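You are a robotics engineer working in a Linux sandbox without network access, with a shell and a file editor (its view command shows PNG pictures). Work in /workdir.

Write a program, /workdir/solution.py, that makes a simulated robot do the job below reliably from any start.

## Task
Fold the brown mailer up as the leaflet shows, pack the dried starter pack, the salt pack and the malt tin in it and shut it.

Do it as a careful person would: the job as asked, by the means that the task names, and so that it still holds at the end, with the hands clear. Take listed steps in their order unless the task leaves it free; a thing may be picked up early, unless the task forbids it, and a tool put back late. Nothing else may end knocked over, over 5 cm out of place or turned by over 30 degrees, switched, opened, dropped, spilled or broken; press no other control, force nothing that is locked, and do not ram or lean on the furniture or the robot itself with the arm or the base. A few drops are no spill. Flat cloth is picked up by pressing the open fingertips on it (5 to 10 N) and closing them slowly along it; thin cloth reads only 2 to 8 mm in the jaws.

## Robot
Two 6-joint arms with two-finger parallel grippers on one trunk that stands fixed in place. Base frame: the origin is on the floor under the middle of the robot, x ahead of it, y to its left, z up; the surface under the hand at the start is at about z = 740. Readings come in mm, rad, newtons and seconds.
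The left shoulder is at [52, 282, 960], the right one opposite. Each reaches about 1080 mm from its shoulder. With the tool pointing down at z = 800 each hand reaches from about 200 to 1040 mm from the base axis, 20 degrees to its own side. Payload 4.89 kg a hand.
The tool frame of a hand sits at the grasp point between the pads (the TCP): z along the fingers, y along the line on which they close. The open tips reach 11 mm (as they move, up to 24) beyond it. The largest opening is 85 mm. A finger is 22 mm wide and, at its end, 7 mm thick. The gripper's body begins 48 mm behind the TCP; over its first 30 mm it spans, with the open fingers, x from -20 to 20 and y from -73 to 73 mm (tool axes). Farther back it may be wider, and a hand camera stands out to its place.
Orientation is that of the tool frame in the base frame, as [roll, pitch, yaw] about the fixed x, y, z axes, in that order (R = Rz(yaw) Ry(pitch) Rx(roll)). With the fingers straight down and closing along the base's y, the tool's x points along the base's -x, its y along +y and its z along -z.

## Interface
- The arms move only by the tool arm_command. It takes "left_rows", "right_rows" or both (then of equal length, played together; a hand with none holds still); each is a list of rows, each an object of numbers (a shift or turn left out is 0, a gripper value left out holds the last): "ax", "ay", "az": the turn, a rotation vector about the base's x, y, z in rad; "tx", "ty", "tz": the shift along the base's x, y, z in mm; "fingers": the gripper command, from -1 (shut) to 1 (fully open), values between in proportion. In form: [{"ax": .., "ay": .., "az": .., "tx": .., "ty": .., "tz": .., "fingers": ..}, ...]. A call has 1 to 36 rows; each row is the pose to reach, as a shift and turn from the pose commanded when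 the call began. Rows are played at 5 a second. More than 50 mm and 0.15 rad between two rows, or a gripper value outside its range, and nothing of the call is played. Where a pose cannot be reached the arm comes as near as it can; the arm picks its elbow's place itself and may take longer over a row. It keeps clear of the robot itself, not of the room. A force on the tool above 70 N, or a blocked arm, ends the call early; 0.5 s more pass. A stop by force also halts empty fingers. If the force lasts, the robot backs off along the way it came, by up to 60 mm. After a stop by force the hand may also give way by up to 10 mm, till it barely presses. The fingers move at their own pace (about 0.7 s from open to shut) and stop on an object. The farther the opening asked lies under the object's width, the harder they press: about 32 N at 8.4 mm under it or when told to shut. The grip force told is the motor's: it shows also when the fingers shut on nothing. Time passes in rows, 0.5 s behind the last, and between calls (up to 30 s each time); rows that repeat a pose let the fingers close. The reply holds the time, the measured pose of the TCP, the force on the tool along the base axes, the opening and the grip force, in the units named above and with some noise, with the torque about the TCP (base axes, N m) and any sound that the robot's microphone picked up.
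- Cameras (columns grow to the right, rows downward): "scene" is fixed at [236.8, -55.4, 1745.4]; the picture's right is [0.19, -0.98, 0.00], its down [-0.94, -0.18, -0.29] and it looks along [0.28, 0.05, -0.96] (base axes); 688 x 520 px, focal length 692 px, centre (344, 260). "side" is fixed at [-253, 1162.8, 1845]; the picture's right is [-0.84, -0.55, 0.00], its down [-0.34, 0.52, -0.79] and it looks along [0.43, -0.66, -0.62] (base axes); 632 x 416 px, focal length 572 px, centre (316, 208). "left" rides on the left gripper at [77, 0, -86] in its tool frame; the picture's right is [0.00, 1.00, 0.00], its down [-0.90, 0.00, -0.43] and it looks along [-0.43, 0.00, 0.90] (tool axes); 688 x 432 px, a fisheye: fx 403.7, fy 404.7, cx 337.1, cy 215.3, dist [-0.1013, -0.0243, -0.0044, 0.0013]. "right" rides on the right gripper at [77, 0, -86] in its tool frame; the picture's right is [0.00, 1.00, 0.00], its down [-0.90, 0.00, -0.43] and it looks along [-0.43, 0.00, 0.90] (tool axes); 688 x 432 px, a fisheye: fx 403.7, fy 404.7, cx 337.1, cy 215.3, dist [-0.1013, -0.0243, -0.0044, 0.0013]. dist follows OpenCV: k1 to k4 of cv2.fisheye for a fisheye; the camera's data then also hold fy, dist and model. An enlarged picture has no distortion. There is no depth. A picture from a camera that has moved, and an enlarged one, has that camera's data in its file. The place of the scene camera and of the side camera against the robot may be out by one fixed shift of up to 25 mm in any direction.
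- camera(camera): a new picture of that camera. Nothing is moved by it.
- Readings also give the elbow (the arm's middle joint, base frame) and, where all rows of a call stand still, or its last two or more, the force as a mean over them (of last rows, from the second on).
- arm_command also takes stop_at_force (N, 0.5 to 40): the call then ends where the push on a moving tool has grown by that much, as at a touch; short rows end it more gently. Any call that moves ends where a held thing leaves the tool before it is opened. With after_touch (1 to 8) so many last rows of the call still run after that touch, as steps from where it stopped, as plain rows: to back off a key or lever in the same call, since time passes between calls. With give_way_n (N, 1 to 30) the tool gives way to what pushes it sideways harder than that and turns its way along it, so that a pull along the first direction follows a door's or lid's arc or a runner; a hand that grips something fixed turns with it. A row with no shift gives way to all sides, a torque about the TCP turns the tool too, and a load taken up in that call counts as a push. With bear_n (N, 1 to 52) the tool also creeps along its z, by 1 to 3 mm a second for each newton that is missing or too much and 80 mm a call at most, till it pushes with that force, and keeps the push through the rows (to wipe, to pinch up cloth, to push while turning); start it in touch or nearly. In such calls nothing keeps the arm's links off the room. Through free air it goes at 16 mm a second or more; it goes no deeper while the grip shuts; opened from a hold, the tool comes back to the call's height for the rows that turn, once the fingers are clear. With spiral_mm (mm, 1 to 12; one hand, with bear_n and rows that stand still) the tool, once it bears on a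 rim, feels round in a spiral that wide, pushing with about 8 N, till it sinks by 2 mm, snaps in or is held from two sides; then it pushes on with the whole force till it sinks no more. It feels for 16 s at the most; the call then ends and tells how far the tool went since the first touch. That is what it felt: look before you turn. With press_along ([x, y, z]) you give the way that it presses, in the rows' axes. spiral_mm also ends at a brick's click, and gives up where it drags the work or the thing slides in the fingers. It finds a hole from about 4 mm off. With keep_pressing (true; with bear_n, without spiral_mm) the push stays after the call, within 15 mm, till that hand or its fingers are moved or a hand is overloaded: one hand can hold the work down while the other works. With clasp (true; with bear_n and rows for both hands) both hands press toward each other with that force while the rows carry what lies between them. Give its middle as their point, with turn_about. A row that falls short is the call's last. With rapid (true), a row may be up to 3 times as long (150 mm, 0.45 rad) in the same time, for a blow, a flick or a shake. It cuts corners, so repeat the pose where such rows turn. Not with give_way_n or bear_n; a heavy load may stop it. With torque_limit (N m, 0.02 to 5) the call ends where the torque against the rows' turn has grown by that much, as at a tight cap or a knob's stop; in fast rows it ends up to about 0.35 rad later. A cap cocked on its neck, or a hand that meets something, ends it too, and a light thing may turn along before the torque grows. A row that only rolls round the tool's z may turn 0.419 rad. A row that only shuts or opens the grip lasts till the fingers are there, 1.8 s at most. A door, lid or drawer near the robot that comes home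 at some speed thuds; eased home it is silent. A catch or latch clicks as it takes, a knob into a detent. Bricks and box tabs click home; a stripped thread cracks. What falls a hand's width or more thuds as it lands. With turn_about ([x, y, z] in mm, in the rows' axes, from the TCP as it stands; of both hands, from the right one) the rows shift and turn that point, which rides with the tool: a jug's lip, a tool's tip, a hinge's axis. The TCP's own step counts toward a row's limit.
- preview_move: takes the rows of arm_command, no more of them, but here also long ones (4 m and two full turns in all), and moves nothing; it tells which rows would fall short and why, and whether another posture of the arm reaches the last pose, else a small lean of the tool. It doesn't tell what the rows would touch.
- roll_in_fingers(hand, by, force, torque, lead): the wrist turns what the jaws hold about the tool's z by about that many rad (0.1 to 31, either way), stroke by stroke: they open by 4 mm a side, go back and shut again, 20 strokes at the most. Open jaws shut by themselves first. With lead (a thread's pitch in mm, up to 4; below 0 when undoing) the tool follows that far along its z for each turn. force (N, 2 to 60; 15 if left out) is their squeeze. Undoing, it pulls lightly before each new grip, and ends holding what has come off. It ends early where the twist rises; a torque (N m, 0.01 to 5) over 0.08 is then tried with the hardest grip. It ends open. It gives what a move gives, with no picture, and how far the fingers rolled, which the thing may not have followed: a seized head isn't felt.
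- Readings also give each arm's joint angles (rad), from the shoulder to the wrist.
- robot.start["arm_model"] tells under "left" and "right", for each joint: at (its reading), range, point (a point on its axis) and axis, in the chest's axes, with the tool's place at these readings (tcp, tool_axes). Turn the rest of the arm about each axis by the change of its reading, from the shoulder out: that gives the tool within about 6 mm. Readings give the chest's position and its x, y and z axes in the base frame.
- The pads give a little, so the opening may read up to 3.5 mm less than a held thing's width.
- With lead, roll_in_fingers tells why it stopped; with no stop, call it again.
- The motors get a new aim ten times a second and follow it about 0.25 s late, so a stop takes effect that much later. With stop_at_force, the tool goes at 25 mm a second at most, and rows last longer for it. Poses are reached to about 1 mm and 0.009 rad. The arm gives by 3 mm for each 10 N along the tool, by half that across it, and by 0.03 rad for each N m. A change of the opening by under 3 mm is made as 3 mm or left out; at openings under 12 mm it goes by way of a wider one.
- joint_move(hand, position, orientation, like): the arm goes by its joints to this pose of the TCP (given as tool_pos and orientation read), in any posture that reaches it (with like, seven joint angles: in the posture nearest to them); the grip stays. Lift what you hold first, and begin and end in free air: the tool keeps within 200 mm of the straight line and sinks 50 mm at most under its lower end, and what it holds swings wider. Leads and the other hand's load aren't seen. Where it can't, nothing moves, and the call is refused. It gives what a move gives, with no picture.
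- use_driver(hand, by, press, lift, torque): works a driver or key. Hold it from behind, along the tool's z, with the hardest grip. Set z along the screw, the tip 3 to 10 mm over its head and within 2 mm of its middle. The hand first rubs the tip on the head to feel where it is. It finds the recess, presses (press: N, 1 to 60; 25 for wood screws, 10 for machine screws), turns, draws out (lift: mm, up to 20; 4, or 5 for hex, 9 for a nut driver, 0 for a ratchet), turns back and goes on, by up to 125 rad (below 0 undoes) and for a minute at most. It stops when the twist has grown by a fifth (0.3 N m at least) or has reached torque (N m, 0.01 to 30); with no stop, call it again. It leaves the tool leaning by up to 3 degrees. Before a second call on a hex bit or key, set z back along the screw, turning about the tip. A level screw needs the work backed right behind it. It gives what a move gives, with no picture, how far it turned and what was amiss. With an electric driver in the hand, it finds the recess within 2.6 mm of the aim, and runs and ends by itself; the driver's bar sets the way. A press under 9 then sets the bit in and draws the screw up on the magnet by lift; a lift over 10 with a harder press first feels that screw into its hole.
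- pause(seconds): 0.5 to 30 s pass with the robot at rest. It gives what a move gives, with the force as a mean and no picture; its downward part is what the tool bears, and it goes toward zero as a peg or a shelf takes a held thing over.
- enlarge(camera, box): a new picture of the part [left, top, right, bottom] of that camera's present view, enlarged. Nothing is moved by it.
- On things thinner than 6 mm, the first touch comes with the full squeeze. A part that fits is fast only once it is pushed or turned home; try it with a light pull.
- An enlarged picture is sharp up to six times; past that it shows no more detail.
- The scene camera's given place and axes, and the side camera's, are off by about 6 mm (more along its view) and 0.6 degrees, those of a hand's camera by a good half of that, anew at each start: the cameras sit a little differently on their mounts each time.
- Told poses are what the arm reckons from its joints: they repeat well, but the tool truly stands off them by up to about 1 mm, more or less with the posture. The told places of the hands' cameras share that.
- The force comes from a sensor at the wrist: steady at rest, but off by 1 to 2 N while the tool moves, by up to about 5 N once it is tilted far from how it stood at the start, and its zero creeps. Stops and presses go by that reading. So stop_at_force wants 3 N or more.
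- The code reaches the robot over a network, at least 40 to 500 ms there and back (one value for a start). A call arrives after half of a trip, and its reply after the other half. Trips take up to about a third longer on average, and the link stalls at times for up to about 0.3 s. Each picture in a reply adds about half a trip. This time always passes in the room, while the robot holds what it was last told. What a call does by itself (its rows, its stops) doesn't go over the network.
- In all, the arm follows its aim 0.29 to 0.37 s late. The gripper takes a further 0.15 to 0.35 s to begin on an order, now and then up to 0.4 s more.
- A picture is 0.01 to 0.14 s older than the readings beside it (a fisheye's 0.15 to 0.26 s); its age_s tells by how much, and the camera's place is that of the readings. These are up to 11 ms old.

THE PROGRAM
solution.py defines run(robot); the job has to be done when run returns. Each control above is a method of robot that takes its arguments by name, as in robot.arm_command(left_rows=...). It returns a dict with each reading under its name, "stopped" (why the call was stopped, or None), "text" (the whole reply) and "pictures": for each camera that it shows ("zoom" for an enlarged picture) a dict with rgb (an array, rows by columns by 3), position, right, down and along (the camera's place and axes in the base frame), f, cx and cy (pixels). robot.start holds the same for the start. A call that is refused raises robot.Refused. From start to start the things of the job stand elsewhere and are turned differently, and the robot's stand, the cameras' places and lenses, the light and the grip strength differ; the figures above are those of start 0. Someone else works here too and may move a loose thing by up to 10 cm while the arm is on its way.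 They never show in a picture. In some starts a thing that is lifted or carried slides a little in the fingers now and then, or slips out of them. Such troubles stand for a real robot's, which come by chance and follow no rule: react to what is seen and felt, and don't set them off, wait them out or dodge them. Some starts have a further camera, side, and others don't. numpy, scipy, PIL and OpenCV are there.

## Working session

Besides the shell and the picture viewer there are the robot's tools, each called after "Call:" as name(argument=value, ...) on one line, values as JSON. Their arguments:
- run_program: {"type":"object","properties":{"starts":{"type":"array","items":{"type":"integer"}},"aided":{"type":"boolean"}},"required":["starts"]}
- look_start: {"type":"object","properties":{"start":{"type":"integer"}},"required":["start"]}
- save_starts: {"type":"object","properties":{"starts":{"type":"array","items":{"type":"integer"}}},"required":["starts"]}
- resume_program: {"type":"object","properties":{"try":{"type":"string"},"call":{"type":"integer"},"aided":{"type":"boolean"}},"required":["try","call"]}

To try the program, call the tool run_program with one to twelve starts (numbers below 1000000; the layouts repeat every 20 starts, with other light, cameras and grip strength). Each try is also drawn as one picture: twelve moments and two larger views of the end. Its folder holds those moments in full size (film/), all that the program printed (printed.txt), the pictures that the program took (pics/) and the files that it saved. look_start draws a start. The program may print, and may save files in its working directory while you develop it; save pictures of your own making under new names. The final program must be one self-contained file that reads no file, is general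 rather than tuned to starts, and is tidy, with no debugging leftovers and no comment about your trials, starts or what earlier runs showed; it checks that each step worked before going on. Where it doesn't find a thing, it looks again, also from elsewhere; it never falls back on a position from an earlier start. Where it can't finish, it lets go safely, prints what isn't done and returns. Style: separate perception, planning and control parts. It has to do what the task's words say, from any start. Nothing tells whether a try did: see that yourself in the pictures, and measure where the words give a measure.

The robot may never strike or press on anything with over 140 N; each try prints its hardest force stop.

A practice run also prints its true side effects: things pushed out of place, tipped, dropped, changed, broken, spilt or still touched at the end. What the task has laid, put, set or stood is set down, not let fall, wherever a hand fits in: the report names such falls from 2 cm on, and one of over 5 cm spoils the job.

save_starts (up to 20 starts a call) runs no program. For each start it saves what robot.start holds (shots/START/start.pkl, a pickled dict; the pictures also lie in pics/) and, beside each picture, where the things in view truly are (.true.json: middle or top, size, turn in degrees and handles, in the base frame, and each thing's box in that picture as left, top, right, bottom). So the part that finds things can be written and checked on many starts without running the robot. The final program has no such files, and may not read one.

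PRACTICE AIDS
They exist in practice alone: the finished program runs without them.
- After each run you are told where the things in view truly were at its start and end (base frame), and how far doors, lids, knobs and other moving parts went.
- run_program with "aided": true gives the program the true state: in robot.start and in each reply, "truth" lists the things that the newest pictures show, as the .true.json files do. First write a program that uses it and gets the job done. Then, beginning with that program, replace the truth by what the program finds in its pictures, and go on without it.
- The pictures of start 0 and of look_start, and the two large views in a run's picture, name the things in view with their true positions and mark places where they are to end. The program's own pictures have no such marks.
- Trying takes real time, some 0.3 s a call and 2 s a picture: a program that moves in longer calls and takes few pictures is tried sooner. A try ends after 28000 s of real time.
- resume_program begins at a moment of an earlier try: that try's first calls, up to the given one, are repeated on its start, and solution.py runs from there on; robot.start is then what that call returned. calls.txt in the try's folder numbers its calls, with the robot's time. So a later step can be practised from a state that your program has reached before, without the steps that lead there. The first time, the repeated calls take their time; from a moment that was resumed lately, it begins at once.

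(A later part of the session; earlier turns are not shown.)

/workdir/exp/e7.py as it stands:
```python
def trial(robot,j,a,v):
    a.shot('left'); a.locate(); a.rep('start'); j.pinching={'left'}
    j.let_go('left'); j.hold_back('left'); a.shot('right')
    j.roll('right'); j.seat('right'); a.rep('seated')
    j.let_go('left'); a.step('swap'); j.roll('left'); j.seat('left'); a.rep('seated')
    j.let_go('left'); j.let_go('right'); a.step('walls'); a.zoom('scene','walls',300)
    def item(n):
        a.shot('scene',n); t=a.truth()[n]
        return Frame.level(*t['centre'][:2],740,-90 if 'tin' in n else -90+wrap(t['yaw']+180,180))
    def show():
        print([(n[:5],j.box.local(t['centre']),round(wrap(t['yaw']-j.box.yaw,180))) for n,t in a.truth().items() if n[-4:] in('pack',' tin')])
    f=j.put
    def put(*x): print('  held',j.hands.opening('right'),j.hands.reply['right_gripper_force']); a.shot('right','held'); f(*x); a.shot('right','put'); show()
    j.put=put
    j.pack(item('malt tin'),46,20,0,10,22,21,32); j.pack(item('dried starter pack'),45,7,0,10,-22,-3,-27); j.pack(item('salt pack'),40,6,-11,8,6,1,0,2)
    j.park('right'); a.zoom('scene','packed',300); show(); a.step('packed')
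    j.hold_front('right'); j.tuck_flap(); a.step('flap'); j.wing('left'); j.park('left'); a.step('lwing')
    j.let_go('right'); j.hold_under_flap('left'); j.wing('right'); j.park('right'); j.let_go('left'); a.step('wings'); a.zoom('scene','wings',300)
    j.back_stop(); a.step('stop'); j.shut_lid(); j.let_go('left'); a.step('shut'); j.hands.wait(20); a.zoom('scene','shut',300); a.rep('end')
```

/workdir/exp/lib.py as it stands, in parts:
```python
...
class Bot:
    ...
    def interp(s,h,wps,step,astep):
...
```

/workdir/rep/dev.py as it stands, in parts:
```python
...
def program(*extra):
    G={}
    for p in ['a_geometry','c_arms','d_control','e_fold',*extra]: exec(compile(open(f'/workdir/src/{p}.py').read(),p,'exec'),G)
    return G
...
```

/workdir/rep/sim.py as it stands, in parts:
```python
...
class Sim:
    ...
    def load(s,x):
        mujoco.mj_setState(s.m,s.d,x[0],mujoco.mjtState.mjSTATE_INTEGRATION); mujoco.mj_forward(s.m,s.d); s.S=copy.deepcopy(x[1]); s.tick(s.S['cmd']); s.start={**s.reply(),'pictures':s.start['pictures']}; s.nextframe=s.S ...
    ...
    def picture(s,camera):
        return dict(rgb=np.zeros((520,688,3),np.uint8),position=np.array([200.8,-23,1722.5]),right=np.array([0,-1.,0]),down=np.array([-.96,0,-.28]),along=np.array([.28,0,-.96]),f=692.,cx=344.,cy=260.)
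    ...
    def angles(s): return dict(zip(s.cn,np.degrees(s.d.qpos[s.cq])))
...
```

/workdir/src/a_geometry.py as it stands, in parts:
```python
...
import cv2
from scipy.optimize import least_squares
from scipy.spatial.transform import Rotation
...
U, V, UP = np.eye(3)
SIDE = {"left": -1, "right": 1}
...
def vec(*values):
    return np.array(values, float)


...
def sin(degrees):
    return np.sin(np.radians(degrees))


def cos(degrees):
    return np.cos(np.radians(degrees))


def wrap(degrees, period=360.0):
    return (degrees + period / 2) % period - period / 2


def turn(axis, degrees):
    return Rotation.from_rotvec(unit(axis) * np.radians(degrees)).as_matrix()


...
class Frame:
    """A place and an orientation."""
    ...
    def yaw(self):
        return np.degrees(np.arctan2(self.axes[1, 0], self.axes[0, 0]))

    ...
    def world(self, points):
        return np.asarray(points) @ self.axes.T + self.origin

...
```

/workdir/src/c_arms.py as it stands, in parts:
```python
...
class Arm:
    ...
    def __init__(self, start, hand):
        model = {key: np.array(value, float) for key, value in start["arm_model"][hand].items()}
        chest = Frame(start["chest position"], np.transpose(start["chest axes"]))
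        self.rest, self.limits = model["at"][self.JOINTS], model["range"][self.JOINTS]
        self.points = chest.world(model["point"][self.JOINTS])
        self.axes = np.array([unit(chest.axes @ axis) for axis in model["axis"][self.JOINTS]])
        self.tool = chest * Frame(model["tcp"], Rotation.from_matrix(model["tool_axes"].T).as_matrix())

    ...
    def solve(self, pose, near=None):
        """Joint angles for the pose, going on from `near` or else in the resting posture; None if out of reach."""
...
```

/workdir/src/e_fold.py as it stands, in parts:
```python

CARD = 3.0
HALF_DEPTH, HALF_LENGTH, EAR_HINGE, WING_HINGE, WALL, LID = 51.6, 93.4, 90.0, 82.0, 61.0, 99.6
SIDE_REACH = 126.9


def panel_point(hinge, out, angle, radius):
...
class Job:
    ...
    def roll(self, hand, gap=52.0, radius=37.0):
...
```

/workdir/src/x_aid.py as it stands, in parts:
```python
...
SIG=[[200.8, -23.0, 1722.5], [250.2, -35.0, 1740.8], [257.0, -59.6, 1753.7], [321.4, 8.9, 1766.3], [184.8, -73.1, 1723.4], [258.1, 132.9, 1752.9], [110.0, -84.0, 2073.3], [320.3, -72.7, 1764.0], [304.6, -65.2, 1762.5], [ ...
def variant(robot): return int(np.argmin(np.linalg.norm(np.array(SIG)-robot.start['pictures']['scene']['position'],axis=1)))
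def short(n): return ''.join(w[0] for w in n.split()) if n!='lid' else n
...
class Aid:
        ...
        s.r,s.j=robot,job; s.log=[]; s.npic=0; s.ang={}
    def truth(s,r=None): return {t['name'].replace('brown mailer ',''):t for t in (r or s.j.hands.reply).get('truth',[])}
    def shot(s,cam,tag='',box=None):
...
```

View /workdir/view/a.png

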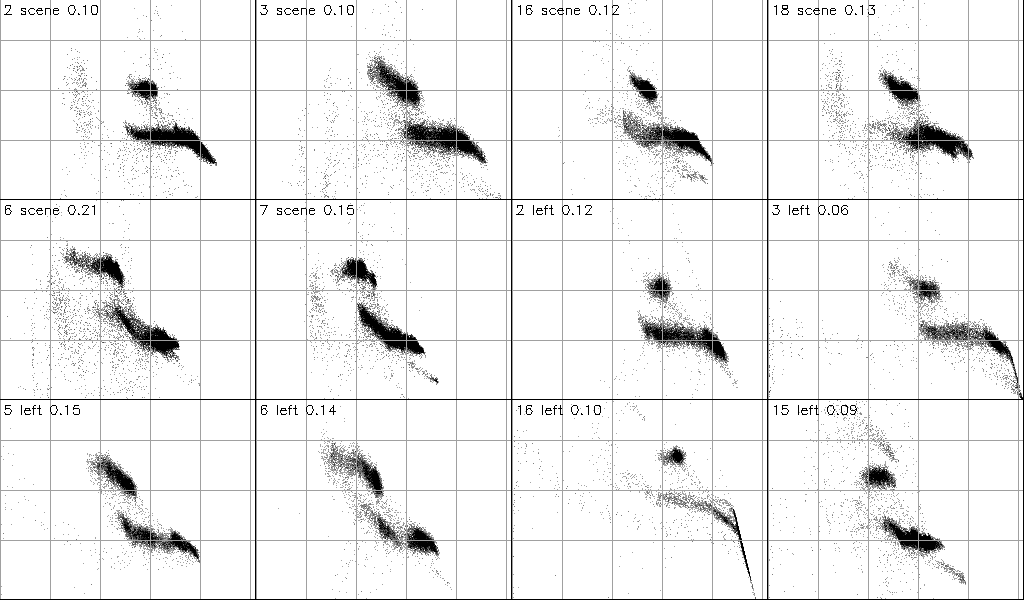

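```bash
cd /workdir; python3 - <<'E'
p='src/e_fold.py'; s=open(p).read()
head="""
CARD = 3.0
HALF_DEPTH, HALF_LENGTH, EAR_HINGE, WING_HINGE, WALL, LID = 51.6, 93.4, 90.0, 82.0, 61.0, 99.6
SIDE_REACH = 126.9
"""
assert head in s; open(p,'w').write(s.replace(head,''))
open('src/a_geometry.py','a').write('''

# The mailer's frame lies on the table under the middle of its base: u runs along the base to the
# right, v across it toward the lid. Outlines are those of the flat blank.
CARD = 3.0
HALF_DEPTH, HALF_LENGTH, EAR_HINGE, WING_HINGE, WALL, LID = 51.6, 93.4, 90.0, 82.0, 61.0, 99.6


def both_halves(half):
    return half + [(-u, v) for u, v in half[::-1]]


def describe_mailer():
    """For each panel: the one it hangs on, a point of its crease, the way out from there, its outline."""
    panels = {
        "base": (None, (0, 0), V, both_halves([(93.4, -51.6), (93.4, 51.6)])),
        "front": ("base", (0, -51.6), -V, both_halves([(5, -103), (12, -112.6), (90, -112.6), (90, -51.6)])),
        "back": ("base", (0, 51.6), V, both_halves([(90, 51.6), (90, 112.6)])),
        "lid": ("back", (0, 112.6), V, both_halves([(82, 112.6), (82, 212.2)])),
        "flap": ("lid", (0, 212.2), V, both_halves([(77.5, 212.2), (77.5, 244.5), (74.6, 255.5), (66.5, 263.6), (55.5, 266.5)])),
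    }
    ear = [(90, 54.5), (137.5, 54.5), (137.5, 94), (112, 110), (90, 110)]
    wing = [(82, 114.5), (92, 115.5), (108, 123), (124, 139), (134, 157), (134, 187), (82, 206)]
    for hand, s in SIDE.items():
        for name, parent, hinge, outline in (
                ("back ear", "back", 90, ear),
                ("front ear", "front", 90, [(u, -v) for u, v in ear]),
                ("wing", "lid", 82, wing),
                ("outer", "base", 93.4, [(93.4, -53), (154.4, -53), (154.4, 53), (93.4, 53)]),
                ("top", hand + " outer", 154.4, [(154.4, -49), (161.3, -49), (161.3, 49), (154.4, 49)]),
                ("inner", hand + " top", 161.3, [(161.3, -49), (220.3, -46), (220.3, 46), (161.3, 49)])):
            panels[f"{hand} {name}"] = (parent, (s * hinge, 0), s * U, [(s * u, v) for u, v in outline])
    return panels


def dotted(outline, spacing=6.0):
    """Points all round an outline, its corners among them."""
    corners = np.array(outline, float)
    return np.vstack([np.linspace(a, b, int(np.linalg.norm(b - a) / spacing) + 1, endpoint=False)
                      for a, b in zip(corners, np.roll(corners, -1, axis=0))])


PANELS = describe_mailer()
CREASES = list(PANELS)[1:]
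FLAT_FACES = {name: [np.insert(dotted(panel[3]), 2, z, axis=1) for z in (0, CARD)] for name, panel in PANELS.items()}


def mailer_faces(angles):
    """The outlines of both faces of every panel, with the creases bent by these angles."""
    frames = {"base": Frame(np.zeros(3), np.eye(3))}
    for name, angle in zip(CREASES, angles):
        parent, hinge, out, _ = PANELS[name]
        hinge, spin = vec(*hinge, CARD / 2), turn(vec(out[1], -out[0], 0), angle)
        frames[name] = frames[parent] * Frame(hinge - spin @ hinge, spin)
    return [frames[name].world(face) for name in PANELS for face in FLAT_FACES[name]]


# The things to pack: width and length (a round one has none), and their common height.
THINGS = {"malt tin": (46.0, None), "dried starter pack": (45.0, 70.0), "salt pack": (40.0, 65.0)}
THING_HEIGHT = 17.0


def thing_outline(name, z):
    """A thing's outline at this height, its width along x."""
    width, length = THINGS[name]
    if length:
        outline = dotted(both_halves([(width / 2, -length / 2), (width / 2, length / 2)]))
    else:
        outline = width / 2 * np.c_[cos(np.arange(0, 360, 15)), sin(np.arange(0, 360, 15))]
    return np.insert(outline, 2, z, axis=1)
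''')
E
cat > src/b_vision.py <<'E'

# ======================================================================================
# Perception: colours, outlines and the estimate of where things are
# ======================================================================================

TABLE = 740.0
CAMERAS = ("scene", "left", "right")


def ramp(values, zero, one):
    return np.clip((values - zero) / (one - zero), 0, 1)


def plane_grid(centre, half, cell, z):
    """Points of a level plane round `centre`, x growing with the first index and y with the second."""
    x, y = (c + cell * np.arange(-int(h / cell), int(h / cell) + 1) for c, h in zip(centre, np.broadcast_to(half, 2)))
    return np.stack(np.broadcast_arrays(x[:, None], y[None, :], z), -1)


def paint(outlines, shape):
    """A mask of the filled outlines, which are given as (column, row) points."""
    mask = np.zeros(shape, np.uint8)
    for outline in outlines:
        cv2.fillPoly(mask, [np.round(np.clip(outline, -2e4, 2e4) * 16).astype(np.int32)], 1, shift=4)
    return mask


def sample(image, pixels):
    """The image's values at these (column, row) points; zero outside it."""
    return ndimage.map_coordinates(image, [pixels[..., 1], pixels[..., 0]], order=1)


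class View:
    """A picture, with its colours told apart from those of the table's wood."""

    def __init__(self, camera, picture, error):
        self.camera, self.picture, self.error = camera, picture, error
        self.told = Frame(picture["position"], np.column_stack([picture[k] for k in ("right", "down", "along")]))
        self.shape = picture["rgb"].shape[:2]
        logs = np.log(cv2.GaussianBlur(picture["rgb"].astype(np.float32), (0, 0), 0.9) + 6)
        self.red, self.yellow, self.light = self._against_table(logs[..., 0] - logs[..., 1], logs[..., 1] - logs[..., 2], logs[..., 1])
        self.table = ramp(self.red, 0.036, 0.018) * (self.red > -0.04) * (np.abs(self.yellow) < 0.1) * (self.light > -1.1)
        self.card = ramp(self.red, 0.018, 0.036) * (self.red < 0.3) * (np.abs(self.yellow - 0.14) < 0.2) * (self.light > -1.7)

    def _against_table(self, red, yellow, light):
        """The wood's hue drifts with its brightness; this follows that drift and takes it out."""
        pixels = self.project(plane_grid((480, 100), (260, 700), 7, TABLE).reshape(-1, 3))
        pixels = pixels[self.holds(pixels)]
        if len(pixels) < 100:
            return red - 9, yellow - 9, light - 9
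        values = np.column_stack([sample(each, pixels) for each in (red, yellow, light)])
        some = values[::len(values) // 500 + 1]
        alike = np.exp(-np.sum(((some[:, None] - some) / (0.02, 0.04, 0.15)) ** 2, -1))
        usual = some[np.argmax(alike.sum(1) * np.exp(3 * some[:, 2]) * ramp(some[:, 1], 0.08, 0.18))]
        curve = {0: usual}
        for step in [*range(1, 12), *range(-1, -22, -1)]:
            guess = curve[step - np.sign(step)] * (1, 1, 0) + (0, 0, usual[2] + 0.05 * step)
            near = values[np.all(np.abs(values - guess) < (0.02, 0.05, 0.025), axis=1)]
            curve[step] = np.r_[np.median(near[:, :2], axis=0), guess[2]] if len(near) > 25 else guess
            curve[step][0] = min(curve[step][0], usual[0] + 0.04)
        reds, yellows, lights = np.array([curve[step] for step in sorted(curve)]).T
        return red - np.interp(light, lights, reds), yellow - np.interp(light, lights, yellows), light - usual[2]

    def pose(self, error=None):
        """Where the camera truly is; the error of a hand's camera rides with it."""
        error = self.error if error is None else error
        mount = np.eye(3) if self.camera == "scene" else self.told.axes
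        spin = Rotation.from_rotvec(mount @ np.radians(error[3:])).as_matrix()
        return Frame(self.told.origin + mount @ error[:3], spin @ self.told.axes)

    def project(self, points, error=None):
        local, lens = self.pose(error).local(points), self.picture
        if lens.get("model") == "fisheye":
            radius = np.hypot(local[..., 0], local[..., 1]) + 1e-9
            angle = np.minimum(np.arctan2(radius, local[..., 2]), 1.25)
            scale = angle * np.polyval([*lens["dist"][::-1], 1], angle ** 2) / radius
        else:
            scale = 1 / np.maximum(local[..., 2], 1)
        return local[..., :2] * scale[..., None] * (lens["f"], lens.get("fy", lens["f"])) + (lens["cx"], lens["cy"])

    def holds(self, pixels):
        return np.all((pixels > 3) & (pixels < np.array(self.shape[::-1]) - 4), axis=-1)

    def evidence(self, name):
        """For each pixel: 1 where it looks like this thing, -1 where like its ground, 0 where like neither."""
        if name == "mailer":
            return self.card - self.table
        if name == "malt tin":
            thing = (self.red > 0.33) & (self.yellow < 0.12) & (self.light > -2.2)
        elif name == "salt pack":
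            thing = (self.red < -0.17) & (self.yellow < -0.33) & (self.light > -2.0)
        else:
            thing = ramp(self.red, -0.008, -0.022) * (self.red > -0.13) * (np.abs(self.yellow) < 0.1) * (self.light > -0.9)
        return thing - (self.table + self.card) * (1 - thing)

    def search(self, name, outlines, frame, reach, yaws, cell):
        """Scores a shape at places round `frame`, turned by each yaw. Returns frames at which to find it and scores."""
        eye, level = self.pose().origin, (frame * Frame(outlines[-1][0], np.eye(3))).origin[2]
        level = TABLE if name == "mailer" else level

        def shadow(yaw):
            shapes = [(frame * Frame.level(0, 0, 0, yaw)).world(each) for each in outlines]
            return [(eye + (p - eye) * ((level - eye[2]) / (p[:, 2:] - eye[2])) - frame.origin)[:, 1::-1] / cell for p in shapes]

        shadows = [shadow(yaw) for yaw in yaws]
        half = int(max(np.abs(np.vstack(each)).max() for each in shadows)) + 8
        spots = plane_grid(frame.origin[:2], np.asarray(reach) + half * cell + 0.01, cell, level)
        flat = sample(self.evidence(name), self.project(spots)).astype(np.float32)
        scores = []
        for each in shadows:
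            inside = paint([outline + half for outline in each], (2 * half + 1,) * 2)
            rim = cv2.dilate(inside, np.ones((13, 13), np.uint8)) - inside
            pattern = (0.6 * inside / inside.sum() - 0.4 * rim / rim.sum()).astype(np.float32)
            scores.append(cv2.matchTemplate(flat, pattern, cv2.TM_CCORR))
        return np.array(scores)


def best_match(scores, frame, yaws, cell):
    """The frame at the peak of a search's scores, and the score there."""
    k, i, j = np.unravel_index(np.argmax(scores), scores.shape)
    shift = vec(i - scores.shape[1] // 2, j - scores.shape[2] // 2, 0) * cell
    return (frame * Frame.level(0, 0, 0, yaws[k])).moved(shift), float(scores[k, i, j])


class Tracker:
    """A Kalman estimate of the mailer's pose and creases together with how each camera truly sits.

    It is measured by the edges at which the card stands out against the table."""

    POSE, ANGLES, SHAPE = slice(0, 6), slice(6, 6 + len(CREASES)), 6 + len(CREASES)
    ENDS = np.cumsum([len(face) for name in PANELS for face in FLAT_FACES[name]])

    def __init__(self):
        self.state = np.zeros(self.SHAPE + 6 * len(CAMERAS))
        spread = [0] * self.SHAPE + [16] * 3 + [0.6] * 3 + ([3] * 3 + [0.35] * 3) * 2
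        self.covariance = np.diag(np.square(spread))

    @property
    def frame(self):
        return Frame.level(*self.state[:2], TABLE, self.state[5])

    def angle(self, crease):
        return self.state[6 + CREASES.index(crease)]

    def error(self, camera, state=None):
        first = self.SHAPE + 6 * CAMERAS.index(camera)
        return (self.state if state is None else state)[first:first + 6]

    def outlines(self, state=None):
        state = self.state if state is None else state
        pose = Frame(state[:3] + UP * TABLE, turn(UP, state[5]) @ Rotation.from_euler("xy", state[3:5], degrees=True).as_matrix())
        return [pose.world(face) for face in mailer_faces(state[self.ANGLES])]

    def _reset(self, index, value, spread):
        self.state[index] = value
        self.covariance[index, :] = self.covariance[:, index] = 0
        self.covariance[index, index] = spread ** 2

    def put(self, frame, spread=5.0):
        """Starts anew from a rough place of the mailer."""
        for index, pair in enumerate(zip((*frame.origin[:2], 0, 0, 0, frame.yaw), (spread, spread, 0.4, 0.25, 0.25, spread / 3))):
            self._reset(index, *pair)
        for crease in CREASES:
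            self.expect(crease, self.angle(crease), 1.5 if abs(self.angle(crease)) < 20 else 3.0)

    def expect(self, crease, angle, spread):
        self._reset(6 + CREASES.index(crease), angle, spread)

    def agreement(self, views, state):
        """How much more card than table lies inside the mailer's outline, in square millimetres."""
        outlines, total = self.outlines(state), 0.0
        for view in views:
            mask = paint([view.project(each) for each in outlines], view.shape)
            pixel = np.linalg.norm(view.told.origin - self.frame.origin) / view.picture["f"]
            total += np.sum(view.evidence("mailer")[mask > 0]) * pixel ** 2
        return total

    def scan(self, views, crease, angles):
        """Finds the angle of one crease from afar; where the pictures don't tell, the expected one stays."""
        index, expected = 6 + CREASES.index(crease), self.angle(crease)
        states = np.tile(self.state, (len(angles), 1))
        states[:, index] = angles
        scores = [self.agreement(views, state) - 6 * abs(state[index] - expected) for state in states]
        self.expect(crease, angles[int(np.argmax(scores))], 5.0)

    def _edges(self, view, state, narrowing):
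        """Outline points that lie on the silhouette: how far off the seen edge is, and how the state moves them."""
        place = lambda points, at: view.project(points, self.error(view.camera, at))
        outlines = self.outlines(state)
        drawn = [place(each, state) for each in outlines]
        mask = paint([each * 3 + 1 for each in drawn], (view.shape[0] * 3, view.shape[1] * 3))
        pixels = np.vstack(drawn)
        normals = np.vstack([np.roll(each, -1, 0) - np.roll(each, 1, 0) for each in drawn])[:, ::-1] * (1, -1)
        normals /= np.linalg.norm(normals, axis=1, keepdims=True) + 1e-9
        clear = lambda side: sum(sample(mask, (pixels + side * far * normals) * 3 + 1) for far in (0.7, 3, 6)) == 0
        outward = clear(1).astype(int) - clear(-1)
        chosen = np.flatnonzero((outward != 0) & view.holds(pixels))
        pixels, normals = pixels[chosen], normals[chosen] * outward[chosen, None]
        points = np.vstack(outlines)[chosen]
        rates = np.zeros((len(chosen), len(state)))
        for index in range(len(state)):
            nudged = state + 0.05 * (np.arange(len(state)) == index)
            moved = np.vstack(self.outlines(nudged))[chosen] if index < self.SHAPE else points
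            rates[:, index] = np.sum((place(moved, nudged) - pixels) * normals, 1) / 0.05
        span = np.clip(3 * narrowing * np.sqrt(np.sum(rates @ self.covariance * rates, 1)), 3, 40)

        offsets, evidence = np.arange(-44, 44.1, 0.5), view.evidence("mailer")
        across = pixels[:, None] + normals[:, None] * offsets[:, None]
        profile = np.mean([sample(evidence, across + (normals[:, ::-1] * (side, -side))[:, None]) for side in (-1.5, 0, 1.5)], 0)
        inner = ndimage.correlate1d(profile, np.r_[np.linspace(1, 2, 7), np.zeros(8)] / 10.5)
        outer = ndimage.correlate1d(profile, np.r_[np.zeros(8), np.linspace(2, 1, 7)] / 10.5)
        strength = (inner - outer) * (inner > 0.4) * (outer < -0.4) * (np.abs(offsets) <= span[:, None])
        best = np.argmax(strength * (1 - 0.3 * (offsets / span[:, None]) ** 2), 1)
        seen = strength[np.arange(len(best)), best] > 0
        scale = view.picture["f"] / np.linalg.norm(points - view.told.origin, axis=1)
        weights = seen / (2 * scale + 2) ** 2 / (1 + (offsets[best] / np.maximum(span / 3, 1.2)) ** 2)
        return rates, offsets[best], weights, seen

    def update(self, views):
        """Fits the estimate to these pictures; returns the length of edge (mm) that bears it out."""
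        self.covariance[self.SHAPE:, self.SHAPE:] += np.diag(np.square([0.1] * 3 + [0.01] * 3 + ([0.35] * 3 + [0.04] * 3) * 2))
        known, state = np.linalg.inv(self.covariance), self.state.copy()
        for narrowing in (1, 0.8, 0.6, 0.4, 0.25, 0.15, 0.1, 0.05):
            rates, offsets, weights, seen = (np.concatenate(each) for each in zip(*[self._edges(view, state, narrowing) for view in views]))
            information = known + rates.T * weights @ rates
            state += np.linalg.solve(information, rates.T @ (weights * offsets) + known @ (self.state - state))
        self.state[:], self.covariance = state, np.linalg.inv(information)
        return 5.0 * np.sum(seen & (np.abs(offsets) < 2))
E
sed -i 's/^from scipy.optimize import least_squares/from scipy import ndimage/' src/a_geometry.py
sed -i "s/\['a_geometry','c_arms'/['a_geometry','b_vision','c_arms'/" rep/dev.py; sed -i "s#src/a_geometry.py src/c_arms#src/a_geometry.py src/b_vision.py src/c_arms#" mk
cat > rep/vis.py <<'E'
"""Offline helpers for the vision tests."""
import sys,pickle,time,json,glob,numpy as np,cv2
np.set_printoptions(precision=1,suppress=True,linewidth=200)
for p in ['a_geometry','b_vision']: exec(compile(open(f'/workdir/src/{p}.py').read(),p,'exec'),globals())
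def truth(n):
    T={}
    for f in glob.glob(f'/workdir/shots/{n}/pics/*.true.json'):
        t=json.load(open(f)); T.update({x['name']:x for x in (t if isinstance(t,list) else t['things'])})
    return T
def draw(view,outlines,scale=1.0,ev=None):
    im=view.picture['rgb'][:,:,::-1].copy()
    if ev: e=view.evidence(ev); im=(im*.45+np.dstack([np.maximum(-e,0),0*e,np.maximum(e,0)])*140).astype(np.uint8)
    im=cv2.resize(im,None,fx=scale,fy=scale,interpolation=cv2.INTER_CUBIC if scale>1 else cv2.INTER_AREA)
    for o in outlines: cv2.polylines(im,[np.round((np.clip(view.project(o),-3e3,3e3)*scale+(scale-1)/2)*16).astype(np.int32)],True,(0,255,0),1,cv2.LINE_AA,4)
    return im
def sheet(ims,cols,fn='/workdir/view/a.png'):
    H=max(i.shape[0] for i in ims); W=max(i.shape[1] for i in ims); ims=[np.pad(i,((0,H-i.shape[0]),(0,W-i.shape[1]),(0,0))) for i in ims]; ims+=[ims[0]*0]*(-len(ims)%cols)
    cv2.imwrite(fn,np.vstack([np.hstack(ims[i:i+cols]) for i in range(0,len(ims),cols)]))
E
cat > /tmp/p4.py <<'E'
from vis import *
ims=[]
for n in range(20):
    S=pickle.load(open(f'/workdir/shots/{n}/start.pkl','rb')); T=truth(n); t0=time.time(); k=Tracker(); v=View('scene',S['pictures']['scene'],k.error('scene'))
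    f0=Frame.level(470,200,TABLE,0); yaws=np.arange(0,360,4.)
    f,sc=best_match(v.search('mailer',mailer_faces(np.zeros(16))[::2],f0,(300,450),yaws,4),f0,yaws,4); t1=time.time()
    k.put(f,20); L=k.update([v]); m=T['brown mailer']; d=k.frame.origin-m['centre']
    s='%2d sc%.2f L%4.0f d%s yaw %.1f t%.1f %.1f'%(n,sc,L,d[:2],wrap(k.frame.yaw-m['yaw']),t1-t0,time.time()-t1); O=k.outlines()[1::2]
    for name in THINGS:
        f0=Frame.level(470,0,TABLE,0); yaws=np.arange(0,180,6.) if THINGS[name][1] else [0]; top=[thing_outline(name,17)]
        S2=v.search(name,top,f0,(300,450),yaws,2); f,sc=best_match(S2,f0,yaws,2); t=T[name]; O.append(f.world(top[0]))
        _,i,j=np.unravel_index(S2.argmax(),S2.shape); S2[:,max(0,i-20):i+20,j-20:j+20]=0
        s+=' | %.2f/%.2f %s %3.0f'%(sc,S2.max(),(f.origin-t['centre']-d)[:2].round(),wrap(f.yaw+90-t['yaw'],180) if THINGS[name][1] else 0)
    print(s); ims.append(draw(v,O,.5,'mailer' if n%2 else 'dried starter pack'))
sheet(ims[:16],4)
E
./r /tmp/p4.py
```

```text
 0 sc0.95 L2325 d[-13.3  -6.1] yaw -0.6 t0.2 0.2 | 0.84/0.36 [-4. -1.]   0 | 0.72/0.39 [-3. -1.]   3 | 0.88/0.23 [-2. -1.]   3
 1 sc0.71 L1970 d[-10.5 -12.2] yaw 0.3 t0.2 0.2 | 0.85/0.37 [-2. -2.]   0 | 0.64/0.33 [ 1. -2.]  -1 | 0.87/0.54 [-1. -1.]  -3
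 2 sc0.87 L2660 d[ 11.2 -23.3] yaw 0.4 t0.2 0.2 | 0.83/0.37 [-1. -3.]   0 | 0.91/0.35 [-1. -5.]   0 | 0.88/0.24 [-0. -1.]   1
 3 sc0.86 L2505 d[-9.6 25.8] yaw -1.6 t0.1 0.2 | 0.86/0.37 [-11.  -3.]   0 | 0.88/0.30 [-8. -3.]  -1 | 0.86/0.54 [-6. -1.]  -3
 4 sc0.86 L1965 d[ 7.2 12.3] yaw -0.1 t0.1 0.2 | 0.85/0.38 [-3. -0.]   0 | 0.68/0.32 [-3. -1.]   0 | 0.89/0.23 [-2. -0.]  -1
 5 sc0.92 L2660 d[-11.8  22.9] yaw 0.2 t0.2 0.2 | 0.80/0.74 [-2. -1.]   0 | 0.88/0.34 [-2. -2.]   0 | 0.88/0.33 [-3. -2.]   1
 6 sc0.87 L2550 d[ -7.5 -18.1] yaw 0.3 t0.2 0.2 | 0.86/0.37 [-2. -3.]   0 | 0.70/0.32 [-3. -4.]   0 | 0.88/0.26 [-3. -4.]  -1
 7 sc0.93 L2345 d[ 1.2 31.1] yaw 0.6 t0.2 0.2 | 0.80/0.37 [-1. -2.]   0 | 0.68/0.30 [-0. -4.]  -2 | 0.87/0.23 [-0. -4.]   4
 8 sc0.90 L2535 d[24.4  3.9] yaw 0.1 t0.2 0.2 | 0.89/0.37 [-1. -2.]   0 | 0.70/0.34 [-4. -2.]   0 | 0.86/0.25 [-2. -4.]   0
 9 sc0.86 L2495 d[-18.1   3.4] yaw -0.1 t0.2 0.2 | 0.86/0.37 [ 1. -1.]   0 | 0.58/0.29 [-1. -3.]  -2 | 0.86/0.25 [ 0. -1.]  -4
10 sc0.91 L2670 d[15.5 20.2] yaw 0.3 t0.2 0.2 | 0.81/0.37 [-1. -1.]   0 | 0.52/0.30 [-1. -2.]  -2 | 0.87/0.23 [-2. -2.]   0
11 sc0.88 L2225 d[ 2.9 18.6] yaw -0.5 t0.2 0.2 | 0.84/0.38 [-5. -4.]   0 | 0.67/0.30 [-4. -8.]  -4 | 0.89/0.50 [-6. -3.]  -4
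12 sc0.87 L2390 d[28.7 12.9] yaw 0.6 t0.2 0.2 | 0.88/0.37 [ 1. -4.]   0 | 0.50/0.37 [ 0. -5.]   0 | 0.88/0.48 [-1. -5.]  -2
13 sc0.93 L2360 d[  4.5 -10. ] yaw 0.3 t0.2 0.2 | 0.86/0.28 [-1. -3.]   0 | 0.66/0.33 [-0. -4.]   5 | 0.87/0.48 [-0. -4.]   2
14 sc0.91 L2320 d[11.9 22.2] yaw 0.3 t0.2 0.2 | 0.85/0.37 [-1. -1.]   0 | 0.74/0.40 [-4. -1.]   2 | 0.89/0.21 [-3. -0.]  -1
15 sc0.92 L2405 d[ -9.7 -14.9] yaw -0.4 t0.2 0.2 | 0.85/0.37 [-2. -2.]   0 | 0.70/0.30 [-0. -2.]  -3 | 0.85/0.29 [-3. -0.]   2
16 sc0.95 L2435 d[ 10.2 -18.5] yaw -0.1 t0.2 0.2 | 0.85/0.38 [-3. -4.]   0 | 0.78/0.27 [-4. -3.]   0 | 0.89/0.24 [-4. -1.]   2
17 sc0.93 L2535 d[ 9.1 33.6] yaw -0.1 t0.2 0.2 | 0.81/0.61 [-3. -3.]   0 | 0.77/0.31 [-1. -4.]   1 | 0.87/0.45 [-2. -4.]   2
18 sc0.95 L2535 d[  6.4 -10.8] yaw 0.0 t0.2 0.2 | 0.85/0.37 [-2.  1.]   0 | 0.89/0.28 [-1. -0.]   1 | 0.87/0.47 [-0. -0.]   4
19 sc0.86 L2625 d[ 28.6 -13.8] yaw 0.1 t0.2 0.2 | 0.88/0.37 [-2. -1.]   0 | 0.79/0.32 [-2. -4.]   2 | 0.88/0.24 [-2. -3.]   2
```

View /workdir/view/a.png

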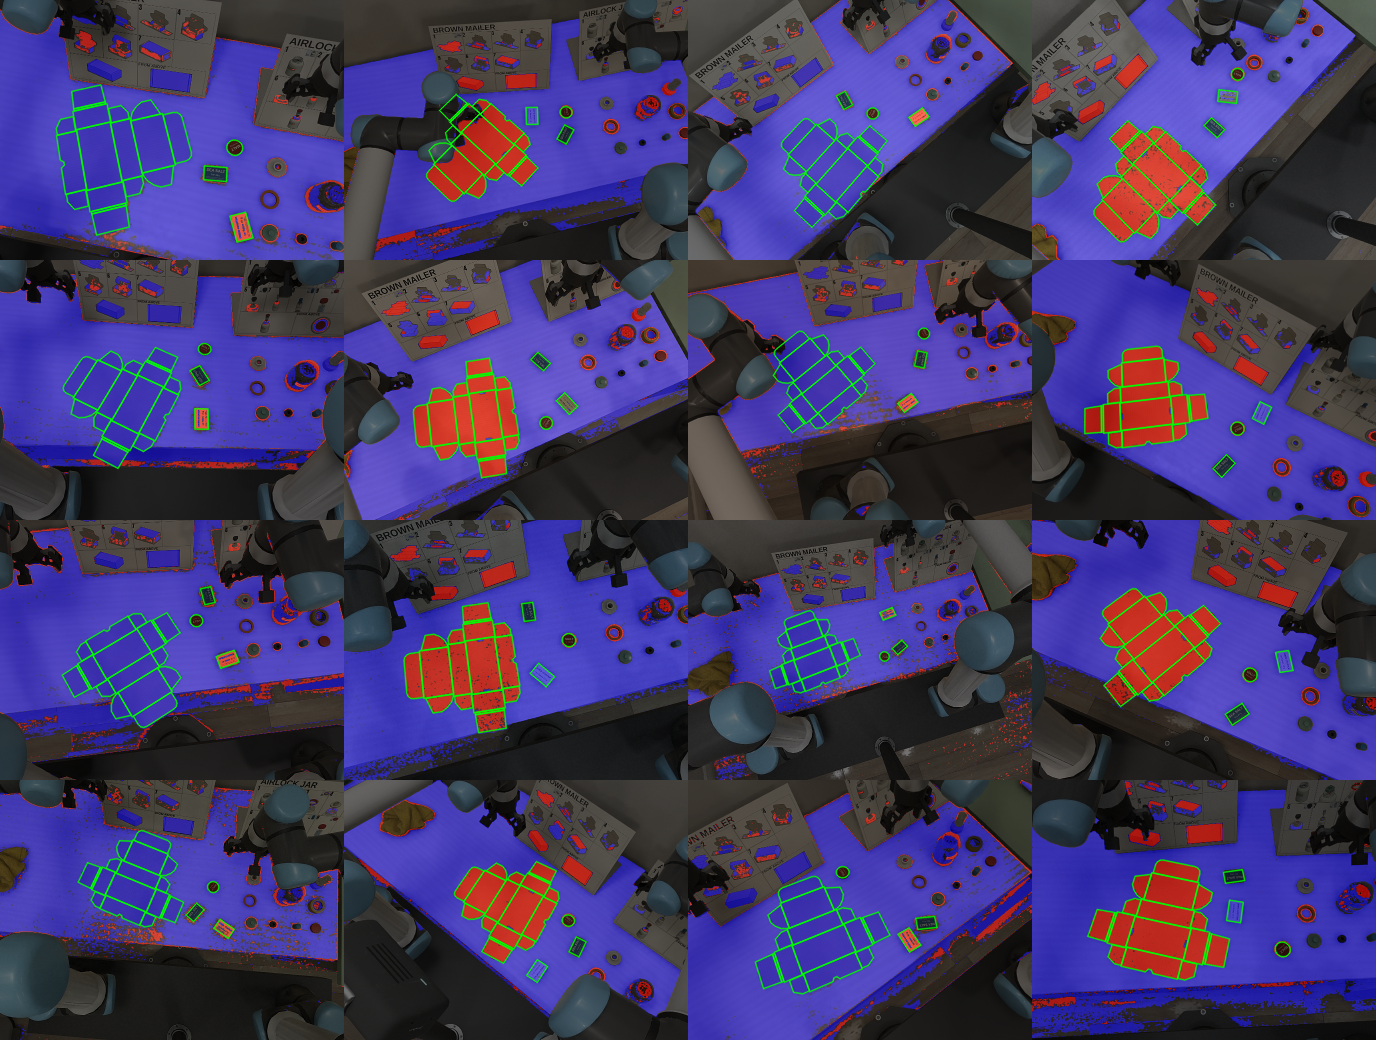

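```bash
cd /workdir && ls && wc -l src/*.py exp/*.py rep/*.py && cat mk r build.py
```

```text
build.py
exp
g1.py
geo.py
last.sh
mk
pics
r
rect.py
rep
runs
sheet.py
shots
solution.py
src
start0
view
  180 src/a_geometry.py
  228 src/b_vision.py
   90 src/c_arms.py
  102 src/d_control.py
  350 src/e_fold.py
   64 src/x_aid.py
   20 exp/e1.py
   42 exp/e2.py
   30 exp/e3.py
   17 exp/e4.py
   24 exp/e5.py
   21 exp/e6.py
   19 exp/e7.py
    7 exp/e8.py
   83 exp/lib.py
   44 rep/arm.py
   43 rep/clear.py
   33 rep/dev.py
    8 rep/dry.py
  228 rep/sim.py
   18 rep/vis.py
 1651 total
#!/bin/bash
cd /workdir; python3 build.py src/a_geometry.py src/b_vision.py src/c_arms.py src/d_control.py src/e_fold.py src/x_aid.py "$@"
#!/bin/bash
PYTHONPATH=$PYTHONPATH:/workdir/rep:/workdir python3 "$@"
import sys,glob
def text(parts): return ''.join(open(p).read() for p in parts)
if __name__=='__main__':
    open('/workdir/solution.py','w').write(text(sys.argv[1:]))
```

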